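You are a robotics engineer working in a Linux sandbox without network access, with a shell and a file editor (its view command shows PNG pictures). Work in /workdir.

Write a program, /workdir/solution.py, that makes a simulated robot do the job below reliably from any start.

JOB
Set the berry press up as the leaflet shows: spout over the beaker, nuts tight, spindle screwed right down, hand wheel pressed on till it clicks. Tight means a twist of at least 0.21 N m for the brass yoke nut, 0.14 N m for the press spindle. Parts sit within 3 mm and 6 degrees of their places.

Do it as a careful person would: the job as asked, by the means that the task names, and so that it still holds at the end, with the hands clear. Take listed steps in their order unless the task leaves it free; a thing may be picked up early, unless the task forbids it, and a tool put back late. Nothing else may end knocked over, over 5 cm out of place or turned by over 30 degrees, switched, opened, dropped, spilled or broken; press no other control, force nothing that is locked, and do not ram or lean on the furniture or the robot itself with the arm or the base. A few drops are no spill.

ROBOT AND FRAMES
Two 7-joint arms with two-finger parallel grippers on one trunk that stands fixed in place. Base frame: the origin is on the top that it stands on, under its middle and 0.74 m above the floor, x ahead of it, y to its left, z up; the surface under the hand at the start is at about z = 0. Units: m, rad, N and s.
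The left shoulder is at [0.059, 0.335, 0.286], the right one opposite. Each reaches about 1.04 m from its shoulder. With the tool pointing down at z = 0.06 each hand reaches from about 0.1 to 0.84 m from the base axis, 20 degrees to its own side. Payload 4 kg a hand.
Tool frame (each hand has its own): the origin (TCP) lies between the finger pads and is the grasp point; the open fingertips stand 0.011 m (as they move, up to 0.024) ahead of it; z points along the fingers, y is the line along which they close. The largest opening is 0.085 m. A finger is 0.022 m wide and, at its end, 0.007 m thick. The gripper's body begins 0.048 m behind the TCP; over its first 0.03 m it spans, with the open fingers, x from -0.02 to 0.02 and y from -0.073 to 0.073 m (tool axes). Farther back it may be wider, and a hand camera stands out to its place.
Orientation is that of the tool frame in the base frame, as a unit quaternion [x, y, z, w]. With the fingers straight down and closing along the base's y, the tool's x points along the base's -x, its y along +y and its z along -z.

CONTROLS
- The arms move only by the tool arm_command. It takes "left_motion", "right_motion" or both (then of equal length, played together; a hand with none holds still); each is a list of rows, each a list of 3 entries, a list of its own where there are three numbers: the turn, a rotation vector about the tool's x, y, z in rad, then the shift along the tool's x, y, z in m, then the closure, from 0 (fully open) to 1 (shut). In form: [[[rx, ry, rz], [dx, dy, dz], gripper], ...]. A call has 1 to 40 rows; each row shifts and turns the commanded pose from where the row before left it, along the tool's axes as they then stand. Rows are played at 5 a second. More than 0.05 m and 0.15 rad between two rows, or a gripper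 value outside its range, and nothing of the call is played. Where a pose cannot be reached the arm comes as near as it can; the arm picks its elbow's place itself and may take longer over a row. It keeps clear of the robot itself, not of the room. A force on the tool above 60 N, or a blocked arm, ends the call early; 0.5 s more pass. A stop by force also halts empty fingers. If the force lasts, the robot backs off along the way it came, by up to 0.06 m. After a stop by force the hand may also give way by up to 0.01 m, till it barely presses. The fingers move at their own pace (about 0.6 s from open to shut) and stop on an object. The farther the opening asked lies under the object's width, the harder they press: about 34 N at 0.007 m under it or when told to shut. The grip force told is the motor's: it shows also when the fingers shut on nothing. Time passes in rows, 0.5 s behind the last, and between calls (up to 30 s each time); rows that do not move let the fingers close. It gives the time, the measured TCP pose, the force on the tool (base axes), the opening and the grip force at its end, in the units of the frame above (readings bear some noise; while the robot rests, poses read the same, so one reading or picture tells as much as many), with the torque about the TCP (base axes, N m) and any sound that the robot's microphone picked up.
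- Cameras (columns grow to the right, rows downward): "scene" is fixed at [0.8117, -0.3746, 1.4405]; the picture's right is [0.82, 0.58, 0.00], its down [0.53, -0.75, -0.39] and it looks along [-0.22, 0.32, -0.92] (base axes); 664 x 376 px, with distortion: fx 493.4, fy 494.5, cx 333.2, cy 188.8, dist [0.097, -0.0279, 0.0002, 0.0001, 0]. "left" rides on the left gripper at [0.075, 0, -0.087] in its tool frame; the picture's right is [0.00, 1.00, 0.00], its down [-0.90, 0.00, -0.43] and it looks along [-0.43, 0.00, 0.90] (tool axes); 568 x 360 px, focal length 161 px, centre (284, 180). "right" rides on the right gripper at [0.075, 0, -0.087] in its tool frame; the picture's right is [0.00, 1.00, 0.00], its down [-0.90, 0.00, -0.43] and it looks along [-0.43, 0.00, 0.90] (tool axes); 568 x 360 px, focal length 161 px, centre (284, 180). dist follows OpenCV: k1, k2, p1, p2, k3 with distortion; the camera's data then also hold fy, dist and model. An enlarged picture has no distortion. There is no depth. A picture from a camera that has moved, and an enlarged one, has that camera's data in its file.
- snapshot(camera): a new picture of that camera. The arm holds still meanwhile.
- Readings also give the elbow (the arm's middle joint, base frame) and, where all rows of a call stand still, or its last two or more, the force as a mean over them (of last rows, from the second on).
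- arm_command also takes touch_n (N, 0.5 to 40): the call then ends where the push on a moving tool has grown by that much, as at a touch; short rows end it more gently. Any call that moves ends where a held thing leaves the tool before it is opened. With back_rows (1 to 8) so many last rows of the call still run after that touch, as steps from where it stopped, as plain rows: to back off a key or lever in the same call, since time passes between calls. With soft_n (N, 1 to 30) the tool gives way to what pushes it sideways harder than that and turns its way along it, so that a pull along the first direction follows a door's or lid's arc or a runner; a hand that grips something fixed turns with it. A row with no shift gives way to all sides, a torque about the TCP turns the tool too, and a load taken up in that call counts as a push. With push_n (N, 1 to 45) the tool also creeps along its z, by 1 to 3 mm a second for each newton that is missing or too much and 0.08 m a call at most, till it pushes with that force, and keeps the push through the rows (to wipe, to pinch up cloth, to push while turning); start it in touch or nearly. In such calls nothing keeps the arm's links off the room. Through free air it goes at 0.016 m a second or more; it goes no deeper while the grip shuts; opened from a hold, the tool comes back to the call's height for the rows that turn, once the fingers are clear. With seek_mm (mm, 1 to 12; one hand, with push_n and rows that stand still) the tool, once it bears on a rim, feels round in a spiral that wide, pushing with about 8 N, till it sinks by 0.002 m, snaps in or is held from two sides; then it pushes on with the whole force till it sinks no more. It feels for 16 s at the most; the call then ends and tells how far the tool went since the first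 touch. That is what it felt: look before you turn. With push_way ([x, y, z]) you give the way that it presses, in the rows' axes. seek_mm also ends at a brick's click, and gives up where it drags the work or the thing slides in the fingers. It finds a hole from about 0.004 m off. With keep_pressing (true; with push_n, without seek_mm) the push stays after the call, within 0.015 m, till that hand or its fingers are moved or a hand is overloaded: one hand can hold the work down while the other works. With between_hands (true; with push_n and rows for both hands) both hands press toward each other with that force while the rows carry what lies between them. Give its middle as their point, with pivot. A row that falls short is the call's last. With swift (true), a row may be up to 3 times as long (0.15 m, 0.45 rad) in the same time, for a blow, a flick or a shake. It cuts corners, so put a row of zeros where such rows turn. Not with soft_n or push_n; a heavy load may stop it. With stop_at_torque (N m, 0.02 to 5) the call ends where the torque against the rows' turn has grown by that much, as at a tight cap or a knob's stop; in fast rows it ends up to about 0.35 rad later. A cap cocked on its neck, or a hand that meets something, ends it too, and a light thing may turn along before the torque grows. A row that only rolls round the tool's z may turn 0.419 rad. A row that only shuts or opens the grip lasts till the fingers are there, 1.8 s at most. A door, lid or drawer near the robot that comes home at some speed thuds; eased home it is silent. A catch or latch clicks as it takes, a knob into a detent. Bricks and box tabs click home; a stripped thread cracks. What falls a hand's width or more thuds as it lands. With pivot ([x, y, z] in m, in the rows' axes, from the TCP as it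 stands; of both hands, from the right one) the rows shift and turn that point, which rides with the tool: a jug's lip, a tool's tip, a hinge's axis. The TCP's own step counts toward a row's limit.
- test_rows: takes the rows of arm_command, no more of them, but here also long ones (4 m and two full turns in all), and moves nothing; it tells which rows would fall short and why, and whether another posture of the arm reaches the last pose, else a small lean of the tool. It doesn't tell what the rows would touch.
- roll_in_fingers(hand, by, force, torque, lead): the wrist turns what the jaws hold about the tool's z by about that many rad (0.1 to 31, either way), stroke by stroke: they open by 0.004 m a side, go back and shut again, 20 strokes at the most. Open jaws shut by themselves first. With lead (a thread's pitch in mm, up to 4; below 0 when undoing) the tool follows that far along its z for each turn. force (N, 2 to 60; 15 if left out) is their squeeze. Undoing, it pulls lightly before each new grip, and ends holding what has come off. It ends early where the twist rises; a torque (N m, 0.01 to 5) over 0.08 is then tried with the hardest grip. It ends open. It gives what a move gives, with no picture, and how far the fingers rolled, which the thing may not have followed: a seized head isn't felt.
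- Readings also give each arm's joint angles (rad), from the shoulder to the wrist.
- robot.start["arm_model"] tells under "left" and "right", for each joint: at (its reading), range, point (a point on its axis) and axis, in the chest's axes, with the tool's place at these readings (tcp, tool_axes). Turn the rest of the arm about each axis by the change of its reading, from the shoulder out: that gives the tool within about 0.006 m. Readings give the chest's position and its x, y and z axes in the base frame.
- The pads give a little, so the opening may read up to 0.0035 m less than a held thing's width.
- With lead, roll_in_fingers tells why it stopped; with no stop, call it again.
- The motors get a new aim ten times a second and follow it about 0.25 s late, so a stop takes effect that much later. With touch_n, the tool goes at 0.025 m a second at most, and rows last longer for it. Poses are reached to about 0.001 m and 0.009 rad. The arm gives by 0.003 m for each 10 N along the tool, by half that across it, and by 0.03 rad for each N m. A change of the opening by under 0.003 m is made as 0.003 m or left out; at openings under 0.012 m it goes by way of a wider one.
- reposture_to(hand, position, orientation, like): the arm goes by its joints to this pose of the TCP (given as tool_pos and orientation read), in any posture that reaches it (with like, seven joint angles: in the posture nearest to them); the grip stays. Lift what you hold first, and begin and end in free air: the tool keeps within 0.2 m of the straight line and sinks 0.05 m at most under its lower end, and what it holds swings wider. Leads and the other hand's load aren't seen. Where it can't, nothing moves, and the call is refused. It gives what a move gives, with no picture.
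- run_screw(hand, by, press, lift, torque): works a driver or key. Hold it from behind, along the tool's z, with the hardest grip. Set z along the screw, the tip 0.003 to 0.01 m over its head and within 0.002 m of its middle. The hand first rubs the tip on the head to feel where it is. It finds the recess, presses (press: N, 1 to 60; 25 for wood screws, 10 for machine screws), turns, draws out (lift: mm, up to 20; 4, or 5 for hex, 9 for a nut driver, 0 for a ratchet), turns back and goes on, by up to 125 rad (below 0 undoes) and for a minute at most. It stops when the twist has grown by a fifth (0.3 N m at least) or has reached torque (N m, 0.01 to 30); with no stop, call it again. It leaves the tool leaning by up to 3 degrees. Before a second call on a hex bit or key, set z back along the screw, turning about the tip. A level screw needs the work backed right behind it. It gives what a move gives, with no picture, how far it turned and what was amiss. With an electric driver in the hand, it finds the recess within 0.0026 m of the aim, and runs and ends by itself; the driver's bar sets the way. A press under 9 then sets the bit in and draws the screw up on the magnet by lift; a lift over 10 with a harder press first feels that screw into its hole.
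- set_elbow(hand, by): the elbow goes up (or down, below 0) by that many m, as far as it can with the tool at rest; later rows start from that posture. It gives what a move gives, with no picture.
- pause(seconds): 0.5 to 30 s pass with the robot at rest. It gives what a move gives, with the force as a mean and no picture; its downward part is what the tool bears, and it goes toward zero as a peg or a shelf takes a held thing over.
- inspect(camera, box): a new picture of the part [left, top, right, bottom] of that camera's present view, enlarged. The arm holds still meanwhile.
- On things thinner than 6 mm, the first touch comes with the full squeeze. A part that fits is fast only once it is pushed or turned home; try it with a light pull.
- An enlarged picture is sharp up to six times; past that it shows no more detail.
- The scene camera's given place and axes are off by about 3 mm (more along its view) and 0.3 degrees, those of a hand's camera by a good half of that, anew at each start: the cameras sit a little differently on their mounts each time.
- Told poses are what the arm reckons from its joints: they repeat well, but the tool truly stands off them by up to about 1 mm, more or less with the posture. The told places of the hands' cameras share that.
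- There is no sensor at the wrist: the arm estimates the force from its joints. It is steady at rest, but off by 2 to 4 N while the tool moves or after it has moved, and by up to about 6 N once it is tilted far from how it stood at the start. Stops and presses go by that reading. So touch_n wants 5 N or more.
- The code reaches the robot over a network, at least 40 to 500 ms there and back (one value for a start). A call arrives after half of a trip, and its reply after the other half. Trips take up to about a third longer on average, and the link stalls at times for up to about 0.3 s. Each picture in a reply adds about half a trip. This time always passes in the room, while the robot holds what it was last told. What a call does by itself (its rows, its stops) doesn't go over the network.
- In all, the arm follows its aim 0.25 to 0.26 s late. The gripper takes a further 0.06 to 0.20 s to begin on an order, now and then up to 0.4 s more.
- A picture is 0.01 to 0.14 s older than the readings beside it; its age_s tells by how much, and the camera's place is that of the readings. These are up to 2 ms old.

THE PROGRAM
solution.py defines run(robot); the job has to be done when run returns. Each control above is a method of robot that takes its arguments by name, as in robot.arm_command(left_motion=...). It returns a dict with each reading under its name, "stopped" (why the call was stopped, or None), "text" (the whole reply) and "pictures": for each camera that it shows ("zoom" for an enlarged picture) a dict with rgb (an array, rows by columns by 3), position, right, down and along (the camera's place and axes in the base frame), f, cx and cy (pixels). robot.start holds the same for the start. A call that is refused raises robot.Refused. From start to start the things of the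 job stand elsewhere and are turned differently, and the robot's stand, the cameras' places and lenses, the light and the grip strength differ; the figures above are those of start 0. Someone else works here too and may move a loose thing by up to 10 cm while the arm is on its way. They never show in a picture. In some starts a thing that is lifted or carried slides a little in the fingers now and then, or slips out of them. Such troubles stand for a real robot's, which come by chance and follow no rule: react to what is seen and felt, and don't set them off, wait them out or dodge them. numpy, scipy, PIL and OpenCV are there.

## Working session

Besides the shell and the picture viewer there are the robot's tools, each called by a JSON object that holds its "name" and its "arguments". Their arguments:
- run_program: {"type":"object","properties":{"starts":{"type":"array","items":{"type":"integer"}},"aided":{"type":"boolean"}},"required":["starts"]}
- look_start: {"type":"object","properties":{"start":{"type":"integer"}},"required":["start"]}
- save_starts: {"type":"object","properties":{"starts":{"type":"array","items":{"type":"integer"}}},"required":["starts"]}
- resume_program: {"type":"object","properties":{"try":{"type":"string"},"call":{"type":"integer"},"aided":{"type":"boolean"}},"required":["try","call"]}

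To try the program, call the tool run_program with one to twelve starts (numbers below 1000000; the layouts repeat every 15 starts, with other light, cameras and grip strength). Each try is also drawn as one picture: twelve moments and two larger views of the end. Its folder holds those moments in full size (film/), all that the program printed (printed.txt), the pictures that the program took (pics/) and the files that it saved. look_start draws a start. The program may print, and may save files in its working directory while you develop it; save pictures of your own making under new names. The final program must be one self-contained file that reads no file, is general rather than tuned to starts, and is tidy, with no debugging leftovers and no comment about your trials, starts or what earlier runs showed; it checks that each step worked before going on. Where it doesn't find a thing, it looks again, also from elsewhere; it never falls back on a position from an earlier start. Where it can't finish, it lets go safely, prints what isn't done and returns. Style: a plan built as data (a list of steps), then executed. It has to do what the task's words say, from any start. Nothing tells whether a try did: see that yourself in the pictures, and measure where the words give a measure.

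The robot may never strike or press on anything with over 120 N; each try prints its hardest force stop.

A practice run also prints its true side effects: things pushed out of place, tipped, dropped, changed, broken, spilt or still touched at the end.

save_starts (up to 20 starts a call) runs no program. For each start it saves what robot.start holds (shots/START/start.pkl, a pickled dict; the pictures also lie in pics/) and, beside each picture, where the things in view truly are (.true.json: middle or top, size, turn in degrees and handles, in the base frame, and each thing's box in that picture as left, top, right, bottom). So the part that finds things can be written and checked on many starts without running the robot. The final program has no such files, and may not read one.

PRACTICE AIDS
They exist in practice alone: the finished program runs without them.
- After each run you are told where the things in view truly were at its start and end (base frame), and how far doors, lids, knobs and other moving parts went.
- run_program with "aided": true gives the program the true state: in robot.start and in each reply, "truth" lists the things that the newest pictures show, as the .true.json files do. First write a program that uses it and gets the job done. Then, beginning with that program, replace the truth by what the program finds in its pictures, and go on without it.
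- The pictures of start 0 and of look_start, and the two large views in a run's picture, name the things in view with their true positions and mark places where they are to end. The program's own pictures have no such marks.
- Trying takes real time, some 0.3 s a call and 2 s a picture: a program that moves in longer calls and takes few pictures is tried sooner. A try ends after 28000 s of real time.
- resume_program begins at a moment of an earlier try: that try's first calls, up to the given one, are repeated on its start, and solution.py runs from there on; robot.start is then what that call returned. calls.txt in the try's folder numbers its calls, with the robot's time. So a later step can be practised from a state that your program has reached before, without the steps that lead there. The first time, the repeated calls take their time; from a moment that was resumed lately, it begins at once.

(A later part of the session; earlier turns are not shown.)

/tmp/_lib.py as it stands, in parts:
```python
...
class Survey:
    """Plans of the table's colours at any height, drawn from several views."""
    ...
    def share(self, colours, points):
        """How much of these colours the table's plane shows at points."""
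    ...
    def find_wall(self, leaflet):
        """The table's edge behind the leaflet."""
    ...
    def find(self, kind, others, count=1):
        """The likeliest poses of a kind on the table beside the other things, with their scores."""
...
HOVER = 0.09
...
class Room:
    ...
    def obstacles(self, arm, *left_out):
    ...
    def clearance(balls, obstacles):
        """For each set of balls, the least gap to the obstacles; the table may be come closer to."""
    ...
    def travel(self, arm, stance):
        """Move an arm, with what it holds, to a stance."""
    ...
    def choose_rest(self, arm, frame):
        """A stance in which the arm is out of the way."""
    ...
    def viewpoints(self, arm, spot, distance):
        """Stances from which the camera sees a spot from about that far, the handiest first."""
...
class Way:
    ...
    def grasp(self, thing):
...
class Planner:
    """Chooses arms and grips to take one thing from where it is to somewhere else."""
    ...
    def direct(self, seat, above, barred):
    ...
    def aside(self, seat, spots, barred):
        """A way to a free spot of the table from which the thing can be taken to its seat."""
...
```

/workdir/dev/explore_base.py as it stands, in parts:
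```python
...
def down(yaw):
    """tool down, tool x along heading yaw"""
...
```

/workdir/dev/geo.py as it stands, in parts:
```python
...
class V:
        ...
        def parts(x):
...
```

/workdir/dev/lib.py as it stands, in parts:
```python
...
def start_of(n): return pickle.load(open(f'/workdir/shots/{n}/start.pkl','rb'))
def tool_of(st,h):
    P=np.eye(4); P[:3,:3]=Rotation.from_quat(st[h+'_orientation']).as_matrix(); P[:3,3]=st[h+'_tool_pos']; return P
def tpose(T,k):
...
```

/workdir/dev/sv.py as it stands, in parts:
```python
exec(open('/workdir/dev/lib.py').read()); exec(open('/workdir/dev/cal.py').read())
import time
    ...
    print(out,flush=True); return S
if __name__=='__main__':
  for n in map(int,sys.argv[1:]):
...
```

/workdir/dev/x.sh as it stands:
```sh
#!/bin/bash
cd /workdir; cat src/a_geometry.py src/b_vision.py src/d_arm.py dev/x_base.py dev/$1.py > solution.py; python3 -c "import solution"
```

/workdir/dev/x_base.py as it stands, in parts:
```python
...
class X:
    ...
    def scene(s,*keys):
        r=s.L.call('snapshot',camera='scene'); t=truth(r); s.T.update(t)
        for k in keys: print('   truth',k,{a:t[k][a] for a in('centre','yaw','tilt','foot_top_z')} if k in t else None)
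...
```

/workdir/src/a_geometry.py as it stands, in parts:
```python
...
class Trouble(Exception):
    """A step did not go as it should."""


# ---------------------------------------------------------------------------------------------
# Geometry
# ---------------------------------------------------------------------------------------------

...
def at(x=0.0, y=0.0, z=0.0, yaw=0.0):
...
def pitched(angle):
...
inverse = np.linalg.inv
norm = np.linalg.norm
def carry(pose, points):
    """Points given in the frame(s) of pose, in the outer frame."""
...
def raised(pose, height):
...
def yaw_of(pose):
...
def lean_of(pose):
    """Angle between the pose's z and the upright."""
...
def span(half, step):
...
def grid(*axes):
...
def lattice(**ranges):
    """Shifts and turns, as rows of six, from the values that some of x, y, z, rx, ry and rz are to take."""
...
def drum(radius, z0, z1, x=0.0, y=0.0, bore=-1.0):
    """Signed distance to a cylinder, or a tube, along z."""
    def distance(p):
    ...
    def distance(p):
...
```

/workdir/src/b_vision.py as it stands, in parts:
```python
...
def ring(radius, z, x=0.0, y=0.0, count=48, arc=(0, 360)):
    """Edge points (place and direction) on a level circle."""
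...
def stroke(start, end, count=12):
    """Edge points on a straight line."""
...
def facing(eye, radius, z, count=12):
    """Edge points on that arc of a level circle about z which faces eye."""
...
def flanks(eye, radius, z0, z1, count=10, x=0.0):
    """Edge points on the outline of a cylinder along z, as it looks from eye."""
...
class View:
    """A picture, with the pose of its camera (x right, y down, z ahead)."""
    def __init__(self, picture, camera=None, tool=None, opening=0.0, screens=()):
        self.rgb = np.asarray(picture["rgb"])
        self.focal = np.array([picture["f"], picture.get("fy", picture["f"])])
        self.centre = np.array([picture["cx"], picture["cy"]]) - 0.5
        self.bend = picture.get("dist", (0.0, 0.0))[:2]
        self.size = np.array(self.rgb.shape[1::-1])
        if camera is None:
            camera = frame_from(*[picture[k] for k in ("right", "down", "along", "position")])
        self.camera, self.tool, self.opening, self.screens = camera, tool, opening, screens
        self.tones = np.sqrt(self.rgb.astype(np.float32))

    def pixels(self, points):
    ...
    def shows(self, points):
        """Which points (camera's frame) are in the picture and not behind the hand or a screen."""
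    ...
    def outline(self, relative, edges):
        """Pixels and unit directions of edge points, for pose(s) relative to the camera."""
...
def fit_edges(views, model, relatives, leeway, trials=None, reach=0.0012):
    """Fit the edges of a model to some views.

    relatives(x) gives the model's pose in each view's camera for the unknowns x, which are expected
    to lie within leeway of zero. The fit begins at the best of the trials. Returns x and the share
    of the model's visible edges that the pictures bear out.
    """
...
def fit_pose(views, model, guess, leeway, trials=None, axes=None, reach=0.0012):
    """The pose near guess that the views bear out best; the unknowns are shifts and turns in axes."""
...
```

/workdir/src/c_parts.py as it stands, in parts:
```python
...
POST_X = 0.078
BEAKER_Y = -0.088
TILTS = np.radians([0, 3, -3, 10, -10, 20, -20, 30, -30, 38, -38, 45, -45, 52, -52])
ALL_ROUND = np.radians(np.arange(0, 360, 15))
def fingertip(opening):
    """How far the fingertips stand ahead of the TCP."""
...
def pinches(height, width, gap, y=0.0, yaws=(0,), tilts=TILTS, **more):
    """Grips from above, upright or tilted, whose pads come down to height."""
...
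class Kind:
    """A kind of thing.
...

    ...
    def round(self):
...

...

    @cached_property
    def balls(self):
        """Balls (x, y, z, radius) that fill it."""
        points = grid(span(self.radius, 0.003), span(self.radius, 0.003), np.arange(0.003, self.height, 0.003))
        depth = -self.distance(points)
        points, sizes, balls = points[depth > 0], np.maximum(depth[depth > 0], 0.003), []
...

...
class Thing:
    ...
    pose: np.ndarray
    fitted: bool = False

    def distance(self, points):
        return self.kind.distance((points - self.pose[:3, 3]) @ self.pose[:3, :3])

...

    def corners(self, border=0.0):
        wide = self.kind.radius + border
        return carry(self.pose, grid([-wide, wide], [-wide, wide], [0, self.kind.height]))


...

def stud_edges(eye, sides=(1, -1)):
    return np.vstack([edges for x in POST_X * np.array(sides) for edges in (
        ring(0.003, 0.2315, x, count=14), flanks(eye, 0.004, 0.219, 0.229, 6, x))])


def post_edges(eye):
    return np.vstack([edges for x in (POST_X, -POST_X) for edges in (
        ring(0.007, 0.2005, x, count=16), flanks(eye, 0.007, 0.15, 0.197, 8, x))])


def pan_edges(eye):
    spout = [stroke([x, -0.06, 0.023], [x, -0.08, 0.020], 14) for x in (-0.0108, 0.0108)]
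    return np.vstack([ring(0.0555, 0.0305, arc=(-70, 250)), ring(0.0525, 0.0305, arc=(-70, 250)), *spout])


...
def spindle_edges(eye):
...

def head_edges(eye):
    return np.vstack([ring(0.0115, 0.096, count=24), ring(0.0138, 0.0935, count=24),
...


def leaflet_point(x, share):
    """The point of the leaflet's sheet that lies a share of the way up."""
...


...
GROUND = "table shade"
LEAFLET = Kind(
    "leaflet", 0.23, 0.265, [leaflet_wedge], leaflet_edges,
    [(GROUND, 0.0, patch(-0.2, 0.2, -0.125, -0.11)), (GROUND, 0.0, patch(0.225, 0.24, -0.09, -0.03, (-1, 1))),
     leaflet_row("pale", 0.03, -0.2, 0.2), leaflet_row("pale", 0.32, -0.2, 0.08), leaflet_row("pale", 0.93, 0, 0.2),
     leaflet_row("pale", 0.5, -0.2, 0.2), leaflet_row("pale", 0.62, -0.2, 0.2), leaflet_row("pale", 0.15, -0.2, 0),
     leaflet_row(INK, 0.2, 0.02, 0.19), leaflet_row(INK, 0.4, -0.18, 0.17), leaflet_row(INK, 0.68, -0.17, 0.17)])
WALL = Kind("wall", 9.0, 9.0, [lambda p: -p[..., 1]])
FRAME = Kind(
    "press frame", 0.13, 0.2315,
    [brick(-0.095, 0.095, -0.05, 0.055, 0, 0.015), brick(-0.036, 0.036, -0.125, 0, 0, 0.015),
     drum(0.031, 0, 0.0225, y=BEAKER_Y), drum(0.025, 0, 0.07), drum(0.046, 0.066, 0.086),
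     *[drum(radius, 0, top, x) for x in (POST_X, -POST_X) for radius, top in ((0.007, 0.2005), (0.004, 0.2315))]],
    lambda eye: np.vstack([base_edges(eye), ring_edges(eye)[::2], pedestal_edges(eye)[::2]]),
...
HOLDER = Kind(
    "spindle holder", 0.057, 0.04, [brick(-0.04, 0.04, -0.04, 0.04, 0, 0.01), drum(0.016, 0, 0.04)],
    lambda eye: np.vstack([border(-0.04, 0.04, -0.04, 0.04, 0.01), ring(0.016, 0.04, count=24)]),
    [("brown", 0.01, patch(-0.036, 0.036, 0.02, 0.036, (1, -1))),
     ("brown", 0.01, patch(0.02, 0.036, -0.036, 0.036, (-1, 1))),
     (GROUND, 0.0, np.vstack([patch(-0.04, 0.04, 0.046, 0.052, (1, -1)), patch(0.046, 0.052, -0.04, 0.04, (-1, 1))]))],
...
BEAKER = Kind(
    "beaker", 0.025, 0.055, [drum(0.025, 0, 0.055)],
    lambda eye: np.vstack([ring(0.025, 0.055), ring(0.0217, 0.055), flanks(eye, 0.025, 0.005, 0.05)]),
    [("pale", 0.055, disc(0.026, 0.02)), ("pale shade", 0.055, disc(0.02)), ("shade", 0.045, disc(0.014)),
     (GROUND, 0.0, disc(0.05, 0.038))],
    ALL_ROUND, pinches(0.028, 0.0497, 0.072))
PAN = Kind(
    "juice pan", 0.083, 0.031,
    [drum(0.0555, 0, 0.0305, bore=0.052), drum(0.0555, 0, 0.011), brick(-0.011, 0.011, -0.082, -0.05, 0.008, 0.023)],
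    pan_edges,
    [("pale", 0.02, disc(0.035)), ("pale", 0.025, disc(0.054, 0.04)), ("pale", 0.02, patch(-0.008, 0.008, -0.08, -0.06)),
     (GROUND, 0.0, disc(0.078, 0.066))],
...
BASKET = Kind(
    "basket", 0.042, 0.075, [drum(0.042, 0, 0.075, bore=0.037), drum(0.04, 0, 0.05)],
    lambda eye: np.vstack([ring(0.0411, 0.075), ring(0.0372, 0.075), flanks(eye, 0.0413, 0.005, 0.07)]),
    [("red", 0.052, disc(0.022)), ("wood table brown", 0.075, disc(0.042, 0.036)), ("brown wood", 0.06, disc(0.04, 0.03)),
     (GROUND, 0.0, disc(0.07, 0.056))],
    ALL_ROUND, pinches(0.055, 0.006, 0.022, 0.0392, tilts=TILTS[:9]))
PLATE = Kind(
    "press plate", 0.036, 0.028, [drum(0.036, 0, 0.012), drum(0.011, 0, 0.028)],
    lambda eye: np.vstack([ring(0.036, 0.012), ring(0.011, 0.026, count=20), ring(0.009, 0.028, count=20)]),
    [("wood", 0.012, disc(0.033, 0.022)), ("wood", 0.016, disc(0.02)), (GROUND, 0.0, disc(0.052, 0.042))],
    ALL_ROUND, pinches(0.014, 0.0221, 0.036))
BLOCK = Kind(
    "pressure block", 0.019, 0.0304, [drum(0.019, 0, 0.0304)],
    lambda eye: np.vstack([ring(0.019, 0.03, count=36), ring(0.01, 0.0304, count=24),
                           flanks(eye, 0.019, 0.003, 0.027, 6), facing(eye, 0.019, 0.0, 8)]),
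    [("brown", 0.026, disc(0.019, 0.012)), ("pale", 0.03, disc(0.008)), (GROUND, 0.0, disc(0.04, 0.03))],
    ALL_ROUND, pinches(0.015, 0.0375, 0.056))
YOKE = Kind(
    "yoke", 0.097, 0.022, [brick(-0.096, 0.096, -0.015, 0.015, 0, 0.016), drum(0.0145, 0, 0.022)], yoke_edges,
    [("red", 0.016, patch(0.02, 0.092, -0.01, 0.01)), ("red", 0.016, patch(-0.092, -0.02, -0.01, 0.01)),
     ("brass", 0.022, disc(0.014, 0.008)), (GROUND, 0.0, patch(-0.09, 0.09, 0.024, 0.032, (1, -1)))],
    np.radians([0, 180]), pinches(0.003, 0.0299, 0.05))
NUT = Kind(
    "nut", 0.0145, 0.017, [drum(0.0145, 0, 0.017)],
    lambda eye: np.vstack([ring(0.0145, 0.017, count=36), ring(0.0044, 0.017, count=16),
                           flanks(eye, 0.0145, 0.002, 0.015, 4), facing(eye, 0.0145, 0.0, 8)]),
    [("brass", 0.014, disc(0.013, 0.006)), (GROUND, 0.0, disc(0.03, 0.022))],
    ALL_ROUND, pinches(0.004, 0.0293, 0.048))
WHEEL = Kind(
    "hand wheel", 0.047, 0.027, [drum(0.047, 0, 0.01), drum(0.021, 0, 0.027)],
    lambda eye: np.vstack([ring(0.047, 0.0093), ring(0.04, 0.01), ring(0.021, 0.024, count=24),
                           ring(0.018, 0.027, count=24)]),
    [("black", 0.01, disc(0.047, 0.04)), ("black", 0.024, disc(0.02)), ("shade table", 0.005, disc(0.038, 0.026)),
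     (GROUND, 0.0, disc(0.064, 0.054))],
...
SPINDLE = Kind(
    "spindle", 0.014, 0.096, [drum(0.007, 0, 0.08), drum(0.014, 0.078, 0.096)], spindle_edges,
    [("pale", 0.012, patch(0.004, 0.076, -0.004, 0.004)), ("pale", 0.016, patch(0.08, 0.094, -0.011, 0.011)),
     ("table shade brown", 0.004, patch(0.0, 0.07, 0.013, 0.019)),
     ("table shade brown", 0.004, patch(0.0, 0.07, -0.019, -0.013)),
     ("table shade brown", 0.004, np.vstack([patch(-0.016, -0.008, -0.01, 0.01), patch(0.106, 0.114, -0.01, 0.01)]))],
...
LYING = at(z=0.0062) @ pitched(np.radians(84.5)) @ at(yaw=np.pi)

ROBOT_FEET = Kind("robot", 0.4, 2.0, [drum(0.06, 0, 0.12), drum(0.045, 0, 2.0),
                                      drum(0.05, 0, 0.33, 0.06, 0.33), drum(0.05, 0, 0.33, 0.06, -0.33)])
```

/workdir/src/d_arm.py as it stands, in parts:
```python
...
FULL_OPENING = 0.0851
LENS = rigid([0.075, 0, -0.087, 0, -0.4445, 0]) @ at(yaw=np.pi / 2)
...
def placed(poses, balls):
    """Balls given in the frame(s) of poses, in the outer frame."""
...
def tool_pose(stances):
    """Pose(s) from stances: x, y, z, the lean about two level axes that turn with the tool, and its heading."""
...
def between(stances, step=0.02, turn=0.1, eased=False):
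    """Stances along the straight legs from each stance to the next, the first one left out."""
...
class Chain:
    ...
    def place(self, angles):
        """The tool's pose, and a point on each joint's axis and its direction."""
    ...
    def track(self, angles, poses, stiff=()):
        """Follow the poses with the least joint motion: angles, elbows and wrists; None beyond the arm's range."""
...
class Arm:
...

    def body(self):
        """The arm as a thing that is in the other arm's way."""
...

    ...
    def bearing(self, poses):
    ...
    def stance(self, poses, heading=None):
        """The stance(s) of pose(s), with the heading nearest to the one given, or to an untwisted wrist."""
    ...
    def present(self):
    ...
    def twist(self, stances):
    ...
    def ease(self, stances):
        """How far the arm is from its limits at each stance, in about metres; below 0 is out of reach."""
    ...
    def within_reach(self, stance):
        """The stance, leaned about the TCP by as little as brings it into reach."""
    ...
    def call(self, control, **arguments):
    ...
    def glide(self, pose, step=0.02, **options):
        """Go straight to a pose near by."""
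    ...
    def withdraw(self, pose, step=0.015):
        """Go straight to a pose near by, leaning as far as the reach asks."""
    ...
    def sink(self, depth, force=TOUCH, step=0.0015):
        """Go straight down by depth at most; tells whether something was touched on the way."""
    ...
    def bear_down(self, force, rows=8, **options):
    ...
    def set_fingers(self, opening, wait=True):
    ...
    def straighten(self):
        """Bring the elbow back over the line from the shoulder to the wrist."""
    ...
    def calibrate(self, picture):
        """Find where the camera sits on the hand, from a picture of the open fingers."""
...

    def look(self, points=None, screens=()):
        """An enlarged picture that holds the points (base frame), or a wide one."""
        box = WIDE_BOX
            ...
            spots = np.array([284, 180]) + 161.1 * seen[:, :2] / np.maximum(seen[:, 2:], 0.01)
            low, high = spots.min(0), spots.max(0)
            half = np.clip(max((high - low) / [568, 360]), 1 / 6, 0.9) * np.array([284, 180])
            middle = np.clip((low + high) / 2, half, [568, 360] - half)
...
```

```bash
cd /workdir; python3 - <<'E'
s=open('src/c_parts.py').read()
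s=s.replace('''def pan_edges(eye):
    spout = [stroke([x, -0.06, 0.023], [x, -0.08, 0.020], 14) for x in (-0.0108, 0.0108)]
    return np.vstack([ring(0.0555, 0.0305, arc=(-70, 250)), ring(0.0525, 0.0305, arc=(-70, 250)), *spout])
''','''def spout_edges(eye):
    return np.vstack([stroke([x, -0.06, 0.023], [x, -0.08, 0.020], 14) for x in (-0.0108, 0.0108)])


def rim_edges(eye):
    return np.vstack([ring(0.0555, 0.0305, arc=(-70, 250)), ring(0.0525, 0.0305, arc=(-70, 250))])
''')
s=s.replace('''    pan_edges,
''','''    lambda eye: np.vstack([rim_edges(eye), spout_edges(eye)]),
''')
s=s.replace('''def head_edges(''','''def thread_edges(eye):
    return np.vstack([spindle_edges(eye), *[facing(eye, 0.007, z, 4) for z in np.linspace(0.031, 0.075, 12)]])


def head_edges(''')
s=s.replace('''def stud_edges(eye, sides=(1, -1)):
    return np.vstack([edges for x in POST_X * np.array(sides) for edges in (
        ring(0.003, 0.2315, x, count=14), flanks(eye, 0.004, 0.219, 0.229, 6, x))])


def post_edges(eye):
    return np.vstack([edges for x in (POST_X, -POST_X) for edges in (
        ring(0.007, 0.2005, x, count=16), flanks(eye, 0.007, 0.15, 0.197, 8, x))])
''','''def stud_edges(eye, x):
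    return np.vstack([ring(0.003, 0.2315, x, count=16), flanks(eye, 0.004, 0.219, 0.229, 6, x)])


def post_edges(eye):
    return np.vstack([edges for x in (POST_X, -POST_X) for edges in (
        stud_edges(eye, x), ring(0.007, 0.2005, x, count=20), flanks(eye, 0.007, 0.17, 0.197, 6, x))])


def yoke_end_edges(side):
    """The edges that show where a stud stands out of the yoke."""
    x = side * POST_X
    sides = [stroke([x - side * 0.02, y, 0.2155], [x + side * 0.014, y, 0.2155], 6) for y in (-0.0145, 0.0145)]
    return lambda eye: np.vstack([stud_edges(eye, x), stud_edges(eye, x), *sides])
''')
s=s.replace('''ROBOT_FEET =''','''UNSEEN_FRAME = Kind("press frame", 0.14, 0.232, [drum(0.14, 0, 0.232)])
ROBOT_FEET =''')
s=s.replace('''def leaflet_point''','''def rim_of_basket(eye):
    return np.vstack([ring(0.0411, 0.075), ring(0.0372, 0.075)])


def knob_edges(eye):
    return np.vstack([ring(0.011, 0.026, count=20), ring(0.009, 0.028, count=20)])


def leaflet_point''')
s=s.replace("np.vstack([ring(0.0411, 0.075), ring(0.0372, 0.075), flanks(eye, 0.0413, 0.005, 0.07)])","np.vstack([rim_of_basket(eye), flanks(eye, 0.0413, 0.005, 0.07)])")
s=s.replace("np.vstack([ring(0.036, 0.012), ring(0.011, 0.026, count=20), ring(0.009, 0.028, count=20)])","np.vstack([ring(0.036, 0.012), knob_edges(eye)])")
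s=s.replace('''    def corners(self, border=0.0):
        wide = self.kind.radius + border
        return carry(self.pose, grid([-wide, wide], [-wide, wide], [0, self.kind.height]))
''','''    def points(self, edges=None):
        """Its edge points in the base frame, as they look from aslant above."""
        return carry(self.pose, (edges or self.kind.edges)(np.array([0.2, 0.0, 0.4]))[:, :3])
''')
open('src/c_parts.py','w').write(s)
s=open('src/b_vision.py').read()
s=s.replace('''        self.tones = np.sqrt(self.rgb.astype(np.float32))
''','''
    @cached_property
    def tones(self):
        return np.sqrt(self.rgb.astype(np.float32))
''')
open('src/b_vision.py','w').write(s)
s=open('src/d_arm.py').read()
s=s.replace('''    def look(self, points=None, screens=()):
        """An enlarged picture that holds the points (base frame), or a wide one."""''','''    def would_see(self, poses, points):
        """Which share of the points the camera would see past the hand and its load, at each pose of the tool."""
        blank = {"rgb": np.zeros((360, 568, 3)), "f": 170.0, "cx": 284, "cy": 180}
        view = View(blank, self.lens, np.eye(4), self.opening, [Thing(self.load.kind, self.held)])
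        seen = carry(inverse(poses @ self.lens), points)
        return view.shows(seen.reshape(-1, 3)).reshape(seen.shape[:2]).mean(1)

    def look(self, points=None, margin=0.0, screens=()):
        """An enlarged picture that holds the points (base frame) with a margin round them, or a wide one."""''')
s=s.replace('''            low, high = spots.min(0), spots.max(0)
''','''            border = 161.1 * 1.3 * margin / max(seen[:, 2].mean(), 0.01)
            low, high = spots.min(0) - border, spots.max(0) + border
''')
s=s.replace('''    def body(self):''','''    def holds(self):
        return abs(self.opening - self.grip.width) < 0.004 and self.opening > self.grip.width / 2

    def body(self):''')
open('src/d_arm.py','w').write(s)
E
cat > src/g_measure.py <<'E'
# ---------------------------------------------------------------------------------------------
# Measuring things from close by
# ---------------------------------------------------------------------------------------------

SURE = 0.55


class Lost(Trouble):
    """A thing is not where it was."""


def fit_standing(views, thing, search, edges=None, turn=0.0, sink=0.0006, tilt=0.0):
    """The pose of an upright thing, within search of where it is thought to be, and how sure that is."""
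    edges = edges or thing.kind.edges
    steps = span(search, max(0.001, search / 12))
    trials = lattice(x=steps, y=steps, rz=span(turn, 0.025), z=span(1.5 * sink, 0.0025))
    middle = thing.points(edges).mean(0) if not turn else thing.pose[:3, 3]
    return fit_pose(views, edges, thing.pose, [search, search, sink, tilt, tilt, turn], trials, at(*middle),
                    max(0.0012, search / 10))


def fit_pan(views, thing, search):
    pose, _ = fit_standing(views, thing, search, rim_edges)
    pose, spout = fit_pose(views, spout_edges, pose, [0, 0, 0, 0, 0, 0.1], lattice(rz=span(np.pi, 0.025)), reach=0.002)
    pose, support = fit_pose(views, PAN.edges, pose, [0.002, 0.002, 0.0006, 0, 0, 0.05])
    return pose, min(support, spout + 0.15)


def fit_lying(views, thing, search):
    """The pose of the spindle as it lies; its height and slope are only measured from several views."""
    free = len(views) > 1
    steps = span(search, 0.002)
    trials = lattice(x=steps, y=steps, rz=span(12 * search, 0.04), z=span(0.005 * free, 0.005) + 0.004 * free,
                     ry=span(0.1 * free, 0.1))
    middle, axis = carry(thing.pose, [[0, 0, 0.048]])[0], thing.pose[:3, 2]
    axes = at(*middle, np.arctan2(axis[1], axis[0]))
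    fits = []
    for turn in (0, np.pi) if free else (0,):
        pose = axes @ at(yaw=turn) @ inverse(axes) @ thing.pose
        pose, _ = fit_pose(views, thread_edges, pose, np.zeros(6), trials, axes, 0.003)
        leeway = [0.003, 0.003, 0.005, 0, 0.08, 0.05] if free else [0.002, 0.002, 0.0005, 0, 0.01, 0.03]
        fits.append(fit_pose(views, spindle_edges, pose, leeway, None, axes, 0.002))
    return max(fits, key=lambda fit: fit[1])


def locate(views, thing, search):
    """Put a loose thing's pose right from some views."""
    if thing.kind is PAN:
        pose, support = fit_pan(views, thing, search)
    elif thing.kind is SPINDLE and lean_of(thing.pose) > 1:
        pose, support = fit_lying(views, thing, search)
    else:
        pose, support = fit_standing(views, thing, search, turn=0 if thing.kind.round else 10 * search)
    if support < SURE:
        raise Lost(f"the {thing.kind.name} is not where it was seen")
    thing.pose = pose


def measure_load(arm, search):
    """Find how the load sits in the fingers; tells whether it was found."""
    load = arm.load
    view = arm.look(load.points(), search + 0.003)
    pads = arm.pose @ at(z=fingertip(arm.opening) - 0.008)
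    steps = span(search, 0.001)
    trials = lattice(x=steps, z=steps[::2], ry=span(20 * search, 0.04))
    fits = [fit_pose([view], load.kind.edges, load.pose, [0.001, 0.0004, 0.0004, 0.005, 0.01, 0.01], None, pads),
            fit_pose([view], load.kind.edges, load.pose, [0.004, 0.0004, 0.004, 0.02, 0.08, 0.02], trials, pads)]
    pose, support = fits[int(fits[1][1] > fits[0][1] + 0.08)]
    if support >= SURE:
        load.pose, arm.held = pose, inverse(arm.pose) @ pose
    return support >= SURE


E
cat > src/h_job.py <<'E'
# ---------------------------------------------------------------------------------------------
# The job: what is known of the table, and the skills that the steps are made of
# ---------------------------------------------------------------------------------------------

PARTS = {"frame": FRAME, "yoke": YOKE, "basket": BASKET, "wheel": WHEEL, "pan": PAN, "holder": HOLDER, "plate": PLATE,
         "block": BLOCK, "beaker": BEAKER, "first nut": NUT, "second nut": NUT, "spindle": SPINDLE}
SURVEY_SPOTS = [(0.24, 0.1), (0.4, 0.36), (0.55, 0.12), (0.82, 0.08)]


class Job:
    def __init__(self, robot):
        self.start = robot.start
        self.readings = dict(robot.start)
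        self.arms = [Arm(robot, self.readings, name) for name in ("left", "right")]
        self.room = Room(self.arms)
        self.parts = {}
        self.free_ground = np.zeros((0, 3))
        self.barred = []
        self.refuted = []

    # Getting to know the table

    def get_ready(self):
        """Find the wall and the tall things before anything moves, then look the table over."""
        pictures = self.start["pictures"]
        uncalibrated = [arm for arm in self.arms if not arm.calibrate(pictures[arm.name])]
        views = [arm.view(pictures[arm.name]) for arm in self.arms]
        survey = Survey(views + [View(pictures["scene"])])
        leaflet, _ = survey.find(LEAFLET, self.room.things)[0]
        frame, _ = survey.find(FRAME, self.room.things)[0]
        self.room.things += [Thing(LEAFLET, leaflet), Thing(WALL, survey.find_wall(leaflet))]
        self.fixtures = list(self.room.things)
        self.room.things.append(Thing(UNSEEN_FRAME, frame))
        for arm in self.arms:
            self.room.choose_rest(arm, frame)
        self.rest()
        for arm in uncalibrated:
            arm.calibrate(arm.call("snapshot", camera=arm.name)["pictures"][arm.name])
        self.survey(views)

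    def rest(self, *arms):
        for arm in arms or sorted(self.arms, key=lambda arm: -norm(arm.present() - arm.rest)):
            if norm(arm.present() - arm.rest) > 0.02:
                self.room.travel(arm, arm.rest)
                arm.straighten()

    def survey(self, views=(), jitter=0.0):
        """Look the table over with both hands and find all that is still loose."""
        views = list(views)
        for arm in self.arms:
            arm.set_fingers(FULL_OPENING, wait=False)
            for x, y in SURVEY_SPOTS:
                spot = np.array([x + jitter, arm.side * (y + jitter), 0.0])
                stances = self.room.viewpoints(arm, spot, 0.42)
                if stances and min(thing.distance(spot) for thing in self.fixtures) > 0.03:
                    self.room.travel(arm, stances[0][1])
                    views.append(arm.look())
            self.rest(arm)
        survey = Survey(views + [View(arm.call("snapshot", camera="scene")["pictures"]["scene"])])
        self.find_parts(survey)

    def find_parts(self, survey):
        found = list(self.fixtures)
        for name, kind in PARTS.items():
            thing = self.parts.setdefault(name, Thing(kind, np.eye(4)))
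            if not thing.fitted:
                wrong = [pose[:3, 3] for other, pose in self.refuted if other is kind]
                poses = [pose for pose, _ in survey.find(kind, found, 2 * len(wrong) + 1)]
                pose = next((pose for pose in poses if sum(norm(pose[:3, 3] - spot) < 0.015 for spot in wrong) < 2), poses[0])
                if kind is FRAME:
                    pose = self.shift_frame(pose, survey.views[:-1])
                thing.pose, thing.examined = pose, False
                found.append(thing)
        self.room.things = self.fixtures + list(self.parts.values())
        spots = grid(np.arange(0.2, 0.8, 0.03), span(0.54, 0.03), [0])
        around = spots[:, None] + ring(0.08, 0, count=12)[:, :3]
        self.free_ground = spots[survey.share(GROUND, around).mean(1) > 0.6]

    def shift_frame(self, guess, views):
        """Measure the frame near a guess; what is fitted to it goes along."""
        pose, _ = fit_standing(views, Thing(FRAME, guess), 0.012, base_edges, 0.15, sink=0.0)
        for thing in self.parts.values():
            if thing.fitted:
                thing.pose = pose @ inverse(self.parts["frame"].pose) @ thing.pose
        return pose

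    def examine(self, thing):
        """Measure a thing, and the holder beside it, from two sides."""
        spot = thing.points().mean(0)
        arm, stances = min(((arm, self.room.viewpoints(arm, spot, 0.2)) for arm in self.arms),
                           key=lambda pair: pair[1][4][0] if len(pair[1]) > 4 else np.inf)
        if not stances:
            raise Trouble(f"no hand can look at the {thing.kind.name}")
        eyes = (tool_pose([stance for _, stance in stances]) @ LENS)[:, :3, 3]
        pairs = np.add.outer(*[[cost for cost, _ in stances]] * 2) - 12 * np.minimum(norm(eyes[:, None] - eyes, axis=2), 0.13)
        holder = self.parts["holder"]
        near = norm(holder.pose[:3, 3] - spot) < 0.13
        points = np.vstack([thing.points(), holder.points()]) if near else thing.points()
        views = []
        arm.set_fingers(FULL_OPENING, wait=False)
        for index in np.unravel_index(pairs.argmin(), pairs.shape):
            self.room.travel(arm, stances[index][1])
            views.append(arm.look(points, 0.015))
        locate(views, thing, 0.014)
        thing.examined = True
        if near:
            pose, support = fit_standing(views, holder, 0.01, turn=0.15)
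            holder.pose = pose if support > 0.4 else holder.pose
        self.rest(arm)

    def free_spots(self, thing, count=12):
        """Free places on the table for a thing, roomy and handy ones first."""
        spots = self.free_ground
        others = [other for other in self.room.things if other is not thing]
        room = np.min([other.distance(spots + [0, 0, z]) for other in others for z in (0.008, 0.08)], axis=0)
        room -= max(thing.kind.radius, thing.kind.height / 2)
        reach = np.min([abs(norm(spots[:, :2] - arm.shoulder[:2], axis=1) - 0.48) for arm in self.arms], axis=0)
        merit = np.minimum(room, 0.08) - 0.15 * reach - 0.06 * norm(spots - thing.pose[:3, 3], axis=1)
        chosen = []
        for index in np.argsort(-merit):
            if room[index] > 0.02 and all(norm(spots[index] - spot) > 0.05 for spot in chosen):
                chosen.append(spots[index])
        return np.array(chosen[:count]).reshape(-1, 3)

    # Taking and letting go

    def hover(self, arm, grasp):
        arm.set_fingers(FULL_OPENING, wait=False)
        self.room.travel(arm, arm.within_reach(arm.stance(grasp @ at(z=-HOVER))))

    def take(self, way, thing):
        arm, grip = way.arm, way.grip
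        self.barred.append(way.grasp(thing))
        self.hover(arm, way.grasp(thing))
        locate([arm.look(thing.points(), 0.02)], thing, 0.008 if thing.examined else 0.016)
        if self.room.costs(arm, way.grasp(thing)[None], grip.gap, self.room.obstacles(arm, thing), least=0)[0] == np.inf:
            raise Replan(f"the {thing.kind.name} needs another grip")
        arm.set_fingers(grip.gap, wait=False)
        arm.withdraw(way.grasp(thing) @ at(z=-0.035))
        locate([arm.look(thing.points(), 0.006)], thing, 0.004)
        arm.glide(way.grasp(thing), 0.004, slack=0.0006, touch_n=10)
        arm.set_fingers(0)
        arm.grip = grip
        if not arm.holds():
            raise Lost(f"the fingers missed the {thing.kind.name}")
        self.barred.pop()
        arm.load, arm.held, thing.fitted = thing, inverse(way.turn @ grip.pose), False
        thing.pose = thing.pose @ way.turn
        arm.held = inverse(grip.pose)
        arm.withdraw(raised(arm.pose, HOVER), 0.008)
        self.check_hold(arm)

    @staticmethod
    def check_hold(arm):
        if not arm.holds():
            raise Lost(f"the {arm.load.kind.name} slipped out of the fingers")

    @staticmethod
    def let_go(arm):
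        arm.load = None
        arm.set_fingers(arm.opening + 0.011)
        arm.withdraw(arm.pose @ at(z=-0.05), 0.008)

    def lay_down(self, arm, goal):
        """Set what an arm holds on the table."""
        thing = arm.load
        self.room.travel(arm, arm.within_reach(arm.stance(raised(goal, HOVER) @ inverse(arm.held))))
        self.check_hold(arm)
        measure_load(arm, 0.01)
        arm.glide(raised(goal, 0.012) @ inverse(arm.held), 0.012)
        arm.sink(0.016)
        self.let_go(arm)
        thing.pose, thing.examined = goal, False

    # Fitting a part to the press

    def peek(self, arm, over, base, mark):
        """Go beside the stance over a seat, and measure the seat past the load."""
        points = base.points(mark)
        turns = np.radians(np.arange(0, 360, 30))
        stances = over + np.array([[far * np.cos(turn), far * np.sin(turn), up, 0, 0, 0]
                                   for far in (0.04, 0.07, 0.1) for turn in turns for up in (0.0, 0.03, 0.07, 0.12)])
        poses = tool_pose(stances)
        rays = (poses @ arm.lens)[:, :3, 3] - points.mean(0)
        gap = self.room.clearance(placed(poses, self.room.outline(arm.opening, arm.load, arm.held)), self.room.obstacles(arm))
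        merit = (arm.would_see(poses, points[::len(points) // 40 + 1]) - 1.5 * norm(rays, axis=1)
                 + rays[:, 2] / norm(rays, axis=1) - 0.5 * norm(stances - over, axis=1)
                 - 9 * (gap < 0.014) - 9 * (arm.ease(stances) < 0.002))
        for _ in range(2):
            best = merit.argmax()
            merit -= 0.5 * (norm(stances - stances[best], axis=1) < 0.06)
            self.room.travel(arm, stances[best])
            self.check_hold(arm)
            view = arm.look(points, 0.01, [arm.load])
            wide = base.kind is FRAME and np.ptp(points, axis=0).max() > 0.1
            pose, support = fit_standing([view], base, 0.007, mark, 0.05 if wide else 0.0)
            if support >= SURE and measure_load(arm, 0.01):
                base.pose = raised(pose, base.pose[2, 3] - pose[2, 3])
                return
        raise Lost(f"the place for the {arm.load.kind.name} is not where it was")

    def stand_over(self, thing, grips, mark):
        """Bring a hand down to one of the grips on a part that is on the press."""
        for arm in sorted(self.arms, key=lambda arm: norm(arm.pose[:3, 3] - thing.pose[:3, 3])):
            planner = Planner(self.room, thing)
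            costs = planner.costs(arm, thing.pose, grips)
            if costs.min() < np.inf:
                break
            self.rest(arm)
        else:
            raise Trouble(f"no hand can get at the {thing.kind.name}")
        grip, turn = np.unravel_index(costs.argmin(), costs.shape)
        grip, turn = grips[grip], planner.turns[turn]
        self.hover(arm, raised(thing.pose @ turn @ grip.pose, -0.04))
        pose, support = fit_standing([arm.look(thing.points(mark), 0.01)], thing, 0.005, mark)
        if support < SURE:
            raise Lost(f"the {thing.kind.name} is not where it was put")
        thing.pose = raised(pose, thing.pose[2, 3] - pose[2, 3])
        arm.set_fingers(grip.gap, wait=False)
        arm.withdraw(thing.pose @ turn @ grip.pose @ at(z=-0.025))
        arm.glide(thing.pose @ turn @ grip.pose, 0.004, slack=0.0005, touch_n=10)
        return arm

    def check_seat(self, arm, thing, seat, edges=None, play=0.0025):
        """Look whether a part that was let go sits where it should."""
        thing.pose = seat
        view = arm.look(thing.points(edges), 0.01)
        pose, support = fit_standing([view], thing, 0.005, edges, 0.0 if thing.kind.round else 0.15)
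        error = inverse(seat) @ pose
        if support < SURE:
            raise Lost(f"the {thing.kind.name} is not on its seat")
        thing.pose = raised(pose, seat[2, 3] - pose[2, 3])
        if norm(error[:2, 3]) > play or abs(yaw_of(error)) > 0.07:
            raise Replan(f"the {thing.kind.name} sits askew")
        thing.fitted = True

    # When a step has gone wrong

    def free_hands(self):
        """Set down what a hand still holds, and bring both hands out of the way."""
        for arm in self.arms:
            if arm.load and arm.holds():
                self.lay_down(arm, self.place_for_load(arm))
            elif arm.load or norm(arm.present() - arm.rest) > 0.02:
                self.let_go(arm)
        self.rest()

    def place_for_load(self, arm):
        thing = arm.load
        grip = replace(arm.grip, pose=inverse(arm.held))
        ground = at(x=-0.048) @ LYING if thing.kind is SPINDLE else np.eye(4)
        goals = np.array([at(*spot, yaw=yaw) @ ground for spot in self.free_spots(thing) for yaw in ALL_ROUND[::2]])
        costs = self.room.costs(arm, goals @ grip.pose, grip.gap, self.room.obstacles(arm), (0, 0.03), (0.03,))
        if costs.min() == np.inf:
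            raise Trouble(f"there is no place to set the {thing.kind.name} down")
        return goals[(costs + 0.003 * np.arange(len(costs))).argmin()]


E
cat > src/i_plan.py <<'E'
# ---------------------------------------------------------------------------------------------
# The steps and the plan
# ---------------------------------------------------------------------------------------------

ATTEMPTS = 6


@dataclass
class Put:
    """Fetch a part and set it on another, the base.

    mark: the base's edges that show the seat. x, y: the seat in the base's frame. height: of the
    part's foot over the table once it sits. drop: how far it goes down after it could first touch.
    """
    words: str
    part: str
    base: str
    mark: object
    height: float
    drop: float
    x: float = 0.0
    y: float = 0.0
    check: object = None
    slack: float = 0.002

    def seat(self, job):
        base = job.parts[self.base].pose
        return at(*carry(base, [[self.x, self.y, 0]])[0, :2], self.height, yaw_of(base))

    def do(self, job):
        thing = job.parts[self.part]
        way = self.choose_way(job, thing)
        arm, turn = way.arm, inverse(self.seat(job)) @ way.goal
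        job.take(way, thing)
        for _ in range(3):
            if self.lower(job, arm, turn):
                break
        else:
            raise Trouble(f"the {thing.kind.name} does not go into its place")
        job.let_go(arm)
        job.check_seat(arm, thing, self.seat(job) @ turn, self.check)

    def choose_way(self, job, thing):
        """A way from where the part is to its seat; where there is none, it is first laid somewhere handier."""
        for _ in range(3):
            job.rest()
            if thing.kind is SPINDLE and not thing.examined:
                job.examine(thing)
            planner = Planner(job.room, thing)
            way = planner.direct(self.seat(job), self.drop + 0.012, job.barred)
            if way:
                return way
            way = planner.aside(self.seat(job), job.free_spots(thing), job.barred)
            if not way:
                break
            job.take(way, thing)
            job.lay_down(way.arm, way.goal)
        job.barred.clear()
        raise Trouble(f"no hand can bring the {thing.kind.name} to its place")

    def lower(self, job, arm, turn):
        """Set the load on its seat by sight and touch; tells whether it went all the way down."""
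        def tool(above):
            return raised(self.seat(job) @ turn, above) @ inverse(arm.held)

        def over():
            return arm.within_reach(arm.stance(tool(self.drop + 0.012)))

        job.peek(arm, over(), job.parts[self.base], self.mark)
        job.room.travel(arm, over())
        job.check_hold(arm)
        if not measure_load(arm, 0.003):
            return False
        arm.glide(tool(self.drop + 0.004), 0.005, slack=0.0004)
        arm.sink(self.drop + 0.007)
        if arm.load.pose[2, 3] > self.height + self.slack:
            arm.bear_down(8, seek_mm=4)
        job.check_hold(arm)
        if arm.load.pose[2, 3] > self.height + self.slack:
            arm.withdraw(raised(arm.pose, self.height + self.drop + 0.012 - arm.load.pose[2, 3]), 0.005)
            return False
        return True


@dataclass
class Screw:
    """Turn a part that sits on its thread until it is tight, at about the given height."""
    words: str
    part: str
    grips: list
    mark: object
    lead: float
    torque: float
    height: float

    def do(self, job):
        thing = job.parts[self.part]
        arm = job.stand_over(thing, self.grips, self.mark)
        above = arm.pose[2, 3] - thing.pose[2, 3]
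        stopped = None
        while not stopped and thing.pose[2, 3] > self.height - 0.0025:
            reply = arm.call("roll_in_fingers", hand=arm.name, by=31, force=15, lead=self.lead, torque=self.torque)
            stopped = reply["stopped"]
            thing.pose = raised(thing.pose, arm.pose[2, 3] - above - thing.pose[2, 3])
        job.let_go(arm)
        if not stopped or "torque" not in stopped or thing.pose[2, 3] > self.height + 0.0025:
            raise Trouble(f"the {thing.kind.name} did not come tight")
        job.check_seat(arm, thing, raised(thing.pose, self.height - thing.pose[2, 3]), self.mark)


@dataclass
class Press:
    """Push a part down with the shut fingers until it clicks."""
    words: str
    part: str
    forces: tuple

    def do(self, job):
        thing = job.parts[self.part]
        arm = job.stand_over(thing, pinches(thing.kind.height + 0.004, 0.0, 0.0, tilts=TILTS[:5]), None)
        arm.sink(0.008)
        for force in self.forces:
            heard = arm.bear_down(force, 10)["text"]
            if "snap" in heard or "click" in heard:
                break
        else:
            raise Trouble(f"the {thing.kind.name} did not click")
        job.let_go(arm)
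        job.check_seat(arm, thing, thing.pose)


NUT_GRIPS = pinches(0.004, 0.0293, 0.044, tilts=TILTS[:3])
SPINDLE_GRIPS = pinches(0.076, 0.0276, 0.044, tilts=TILTS[:3])

PLAN = [
    Put("stand the beaker in its ring", "beaker", "frame", FRAME.edges, 0.015, 0.008, y=BEAKER_Y),
    Put("set the pan on the frame, spout over the beaker", "pan", "frame", FRAME.edges, 0.078, 0.008),
    Put("set the basket in the pan", "basket", "pan", rim_edges, 0.089, 0.02, check=rim_of_basket),
    Put("lay the plate in the basket", "plate", "basket", rim_of_basket, 0.139, 0.025, check=knob_edges),
    Put("set the block on the plate", "block", "plate", knob_edges, 0.151, 0.016),
    Put("set the yoke on the posts", "yoke", "frame", post_edges, 0.2, 0.032),
    Put("start the first nut", "first nut", "frame", yoke_end_edges(1), 0.2235, 0.008, x=POST_X),
    Screw("tighten the first nut", "first nut", NUT_GRIPS, NUT.edges, 1.25, 0.32, 0.216),
    Put("start the second nut", "second nut", "frame", yoke_end_edges(-1), 0.2235, 0.008, x=-POST_X),
    Screw("tighten the second nut", "second nut", NUT_GRIPS, NUT.edges, 1.25, 0.32, 0.216),
    Put("stand the spindle in the yoke", "spindle", "yoke", bush_edges, 0.195, 0.027, check=head_edges),
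    Screw("screw the spindle right down", "spindle", SPINDLE_GRIPS, head_edges, 3.0, 0.22, 0.183),
    Put("set the hand wheel on the spindle", "wheel", "spindle", head_edges, 0.263, 0.016),
    Press("press the hand wheel on till it clicks", "wheel", (28, 36, 44)),
]


def carry_out(step, job):
    """Do a step; after a mishap, free the hands, look again where needed and try anew."""
    for attempt in range(1, ATTEMPTS + 1):
        try:
            job.barred = job.barred[-ATTEMPTS:]
            step.do(job)
            job.barred.clear()
            return
        except Trouble as trouble:
            print(f"  {trouble}")
            if attempt == ATTEMPTS:
                raise
            thing = job.parts[step.part]
            job.free_hands()
            if isinstance(trouble, Lost):
                job.refuted.append((thing.kind, thing.pose))
                job.survey(jitter=0.03 * (attempt % 3 - 1))


def run(robot):
    job = Job(robot)
    steps = list(PLAN)
    try:
        job.get_ready()
        while steps:
            carry_out(steps[0], job)
            print("done:", steps.pop(0).words)
    except (Trouble, robot.Refused) as trouble:
        print("stopped:", trouble)
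    try:
        job.free_hands()
    except (Trouble, robot.Refused) as trouble:
        print("could not bring the hands clear:", trouble)
    for step in steps:
        print("NOT done:", step.words)
E
python3 - <<'E'
s=open('/workdir/src/g_measure.py').read()
s=s.replace('''class Lost(Trouble):
    """A thing is not where it was."""


''','')
open('/workdir/src/g_measure.py','w').write(s)
s=open('/workdir/src/a_geometry.py').read()
s=s.replace('''    """A step did not go as it should."""
''','''    """A step did not go as it should."""


class Lost(Trouble):
    """A thing is not where it was, so the table has to be looked over again."""
''')
open('/workdir/src/a_geometry.py','w').write(s)
s=open('/workdir/src/h_job.py').read()
s=s.replace('Replan','Trouble')
s=s.replace('''        arm.load, arm.held, thing.fitted = thing, inverse(way.turn @ grip.pose), False
        thing.pose = thing.pose @ way.turn
        arm.held = inverse(grip.pose)
''','''        arm.load, arm.held, thing.fitted = thing, inverse(grip.pose), False
''')
open('/workdir/src/h_job.py','w').write(s)
s=open('/workdir/src/c_parts.py').read()
s=s.replace('''    fitted: bool = False
''','''    fitted: bool = False
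    examined: bool = False
''')
open('/workdir/src/c_parts.py','w').write(s)
E
cat > dev/plan_test.py <<'E'
exec(open('/workdir/dev/lib.py').read())
import time
NAMES={'first nut':'nut','second nut':'nut2'}
def set_arm(a,stance):
    P=tool_pose(stance); q=np.array([-a.bearing(P),.2,0,1.6,0,1.35,-a.side*a.twist(stance)])
    P0=a.chain.place(q)[0]; q=a.chain.track(q,tool_pose(between([a.stance(P0),stance,stance])),stiff=(2,))[0][-1]
    a.readings.update({a.name+'_tool_pos':P[:3,3],a.name+'_orientation':Rotation.from_matrix(P[:3,:3]).as_quat(),a.name+'_joint angles':q})
def mock(n,rng=None):
    class R: start=start_of(n); Refused=KeyError
    j=Job(R); T=truth_of(n%15); L=tpose(T,'leaflet')
    wall=at(*L[:2,3],0,round(yaw_of(L)/(np.pi/4))*np.pi/4)@at(y=.11)
    j.room.things+=[Thing(LEAFLET,L),Thing(WALL,wall)]; j.fixtures=list(j.room.things)
    for k,K in PARTS.items():
        P=tpose(T,NAMES.get(k,k))
        if K is SPINDLE:
            t=T['spindle']; P=at(*t['centre'],np.radians(t['yaw']+90))@pitched(np.radians(min(t['tilt'],180-t['tilt'])))@at(z=-.048)@at(yaw=np.pi)
        j.parts[k]=Thing(K,P)
    j.room.things+=list(j.parts.values())
    g=grid(np.arange(0.2, 0.8, 0.03), span(0.54, 0.03), [0]); d=carry(inverse(wall),g)[:,1]; j.free_ground=g[(d<-.08)&(d>-.7)]
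    for a in j.arms: j.room.choose_rest(a,j.parts['frame'].pose); set_arm(a,a.rest)
    return j
def desc(w,t): 
    g=w.arm.stance(w.grasp(t)); s=w.arm.stance(w.goal@w.grip.pose)
    return f"{w.arm.name[0].upper()}{np.degrees(norm(g[3:5])):.0f}/{np.degrees(norm(s[3:5])):.0f}({w.cost:.1f})"
def test(j,tag):
    t0=time.time(); out=f'{tag:>2} '
    for st in PLAN:
        t=j.parts[st.part]
        if not isinstance(st,Put): continue
        out+=st.part[:3]+':'
        for _ in range(3):
            p=Planner(j.room,t); w=p.direct(st.seat(j),st.drop+.012,[])
            if w: out+=desc(w,t)+' '; break
            w=p.aside(st.seat(j),j.free_spots(t),[])
            if not w: out+='FAIL!!! '; break
            out+=desc(w,t)+'>'; t.pose=w.goal
        t.pose=st.seat(j); t.fitted=True
        if t.kind is SPINDLE: t.pose=raised(t.pose,-.012)
    print(out,f'{time.time()-t0:.0f}s',flush=True)
if __name__=='__main__':
    for n in map(int,sys.argv[1:]): test(mock(n),n)
E
(python3 dev/plan_test.py 0 1 2 3 4 5 6 7 > /tmp/p1 2>&1 &  python3 dev/plan_test.py 8 9 10 11 12 13 14 > /tmp/p2 2>&1; wait); cat /tmp/p1 /tmp/p2
```

```text
 0 bea:L0/0(0.1) pan:L0/0(0.7) bas:R0/0(0.1) pla:R0/0(0.2) blo:R0/0(0.4) yok:R0/0(0.2) fir:L0/0(0.3) sec:R0/0(0.2) spi:L6/5(0.4)>R29/55(0.4) whe:L38/38(1.0)  23s
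 1 bea:R0/0(0.1) pan:R0/0(0.7) bas:R0/0(0.1) pla:R0/0(0.2) blo:R3/3(0.4) yok:R0/0(0.2) fir:L0/0(0.2) sec:R0/0(0.2) spi:R33/45(0.9) whe:L38/38(0.9)  5s
 2 bea:L3/3(0.2) pan:R20/20(1.0) bas:R0/0(0.1) pla:R20/20(0.7) blo:R0/0(0.3) yok:R0/0(0.1) fir:L0/0(0.2) sec:L0/0(0.2) spi:L32/55(1.0) whe:L0/0(0.3)  5s
 3 bea:L20/20(0.6) pan:L45/45(1.9)>L0/0(0.9) bas:R0/0(0.1) pla:L0/0(0.2) blo:R0/0(0.3) yok:R0/0(0.2) fir:L3/3(0.3) sec:R10/10(0.4) spi:L29/55(0.5) whe:L3/3(0.3)  4s
 4 bea:L0/0(0.1) pan:R0/0(0.6) bas:L0/0(0.1) pla:L0/0(0.3) blo:R0/0(0.3) yok:L0/0(0.2) fir:R0/0(0.2) sec:R0/0(0.2) spi:R28/65(1.2) whe:R0/0(0.2)  3s
 5 bea:L0/0(0.1) pan:R0/0(0.7) bas:R0/0(0.1) pla:R0/0(0.3) blo:L0/0(0.3) yok:R0/0(0.2) fir:R3/3(0.4) sec:R0/0(0.2) spi:L6/5(0.6)>R39/45(0.4) whe:L10/10(0.5)  22s
 6 bea:R0/0(0.1) pan:R0/0(0.5) bas:R3/3(0.2) pla:R0/0(0.2) blo:R20/20(0.7) yok:R0/0(0.1) fir:R0/0(0.2) sec:L0/0(0.3) spi:L6/16(0.5)>R39/45(0.3) whe:L30/30(0.8)  17s
 7 bea:R0/0(0.1) pan:L3/3(0.8) bas:L0/0(0.1) pla:R3/3(0.3) blo:R20/20(0.7) yok:L0/0(0.2) fir:R0/0(0.2) sec:R0/0(0.2) spi:L12/8(1.1)>L29/55(0.4) whe:L38/38(0.9)  26s
 8 bea:L0/0(0.1) pan:L30/30(1.1)>L0/0(0.5) bas:R0/0(0.1) pla:L0/0(0.2) blo:L0/0(0.3) yok:R3/3(0.3) fir:L0/0(0.3) sec:R3/3(0.3) spi:R16/5(1.0)>L39/45(0.4) whe:L0/0(0.2)  37s
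 9 bea:R0/0(0.1) pan:L20/20(0.8) bas:L0/0(0.1) pla:L0/0(0.2) blo:R0/0(0.3) yok:L0/0(0.2) fir:L0/0(0.2) sec:R0/0(0.2) spi:R15/4(0.6)>L39/45(0.1) whe:R0/0(0.2)  25s
10 bea:L0/0(0.1) pan:R0/0(0.5) bas:R0/0(0.1) pla:R10/10(0.4) blo:R0/0(0.4) yok:R0/0(0.2) fir:L0/0(0.2) sec:L0/0(0.3) spi:L13/65(1.4) whe:L38/38(1.0)  4s
11 bea:L10/10(0.3) pan:R30/30(1.3)>L0/0(0.6) bas:L0/0(0.1) pla:R10/10(0.5) blo:L0/0(0.3) yok:L10/10(0.6) fir:L0/0(0.7) sec:L0/0(0.3) spi:L29/55(0.6) whe:L0/0(0.2)  6s
12 bea:L3/3(0.3) pan:R3/3(0.8) bas:R0/0(0.1) pla:R0/0(0.2) blo:R0/0(0.4) yok:L0/0(0.3) fir:L0/0(0.2) sec:R0/0(0.2) spi:R41/45(0.7) whe:R0/0(0.2)  4s
13 bea:R0/0(0.1) pan:L0/0(0.6) bas:L0/0(0.2) pla:R0/0(0.2) blo:L20/20(0.7) yok:R0/0(0.2) fir:L0/0(0.3) sec:R0/0(0.5) spi:R42/38(1.1)>L29/55(0.3) whe:R30/30(0.8)  20s
14 bea:L0/0(0.1) pan:R30/30(1.4)>L0/0(0.7) bas:R0/0(0.1) pla:R3/3(0.4) blo:L0/0(0.3) yok:R0/0(0.1) fir:R0/0(0.2) sec:L0/0(0.3) spi:L32/55(0.5) whe:L0/0(0.2)  7s
```

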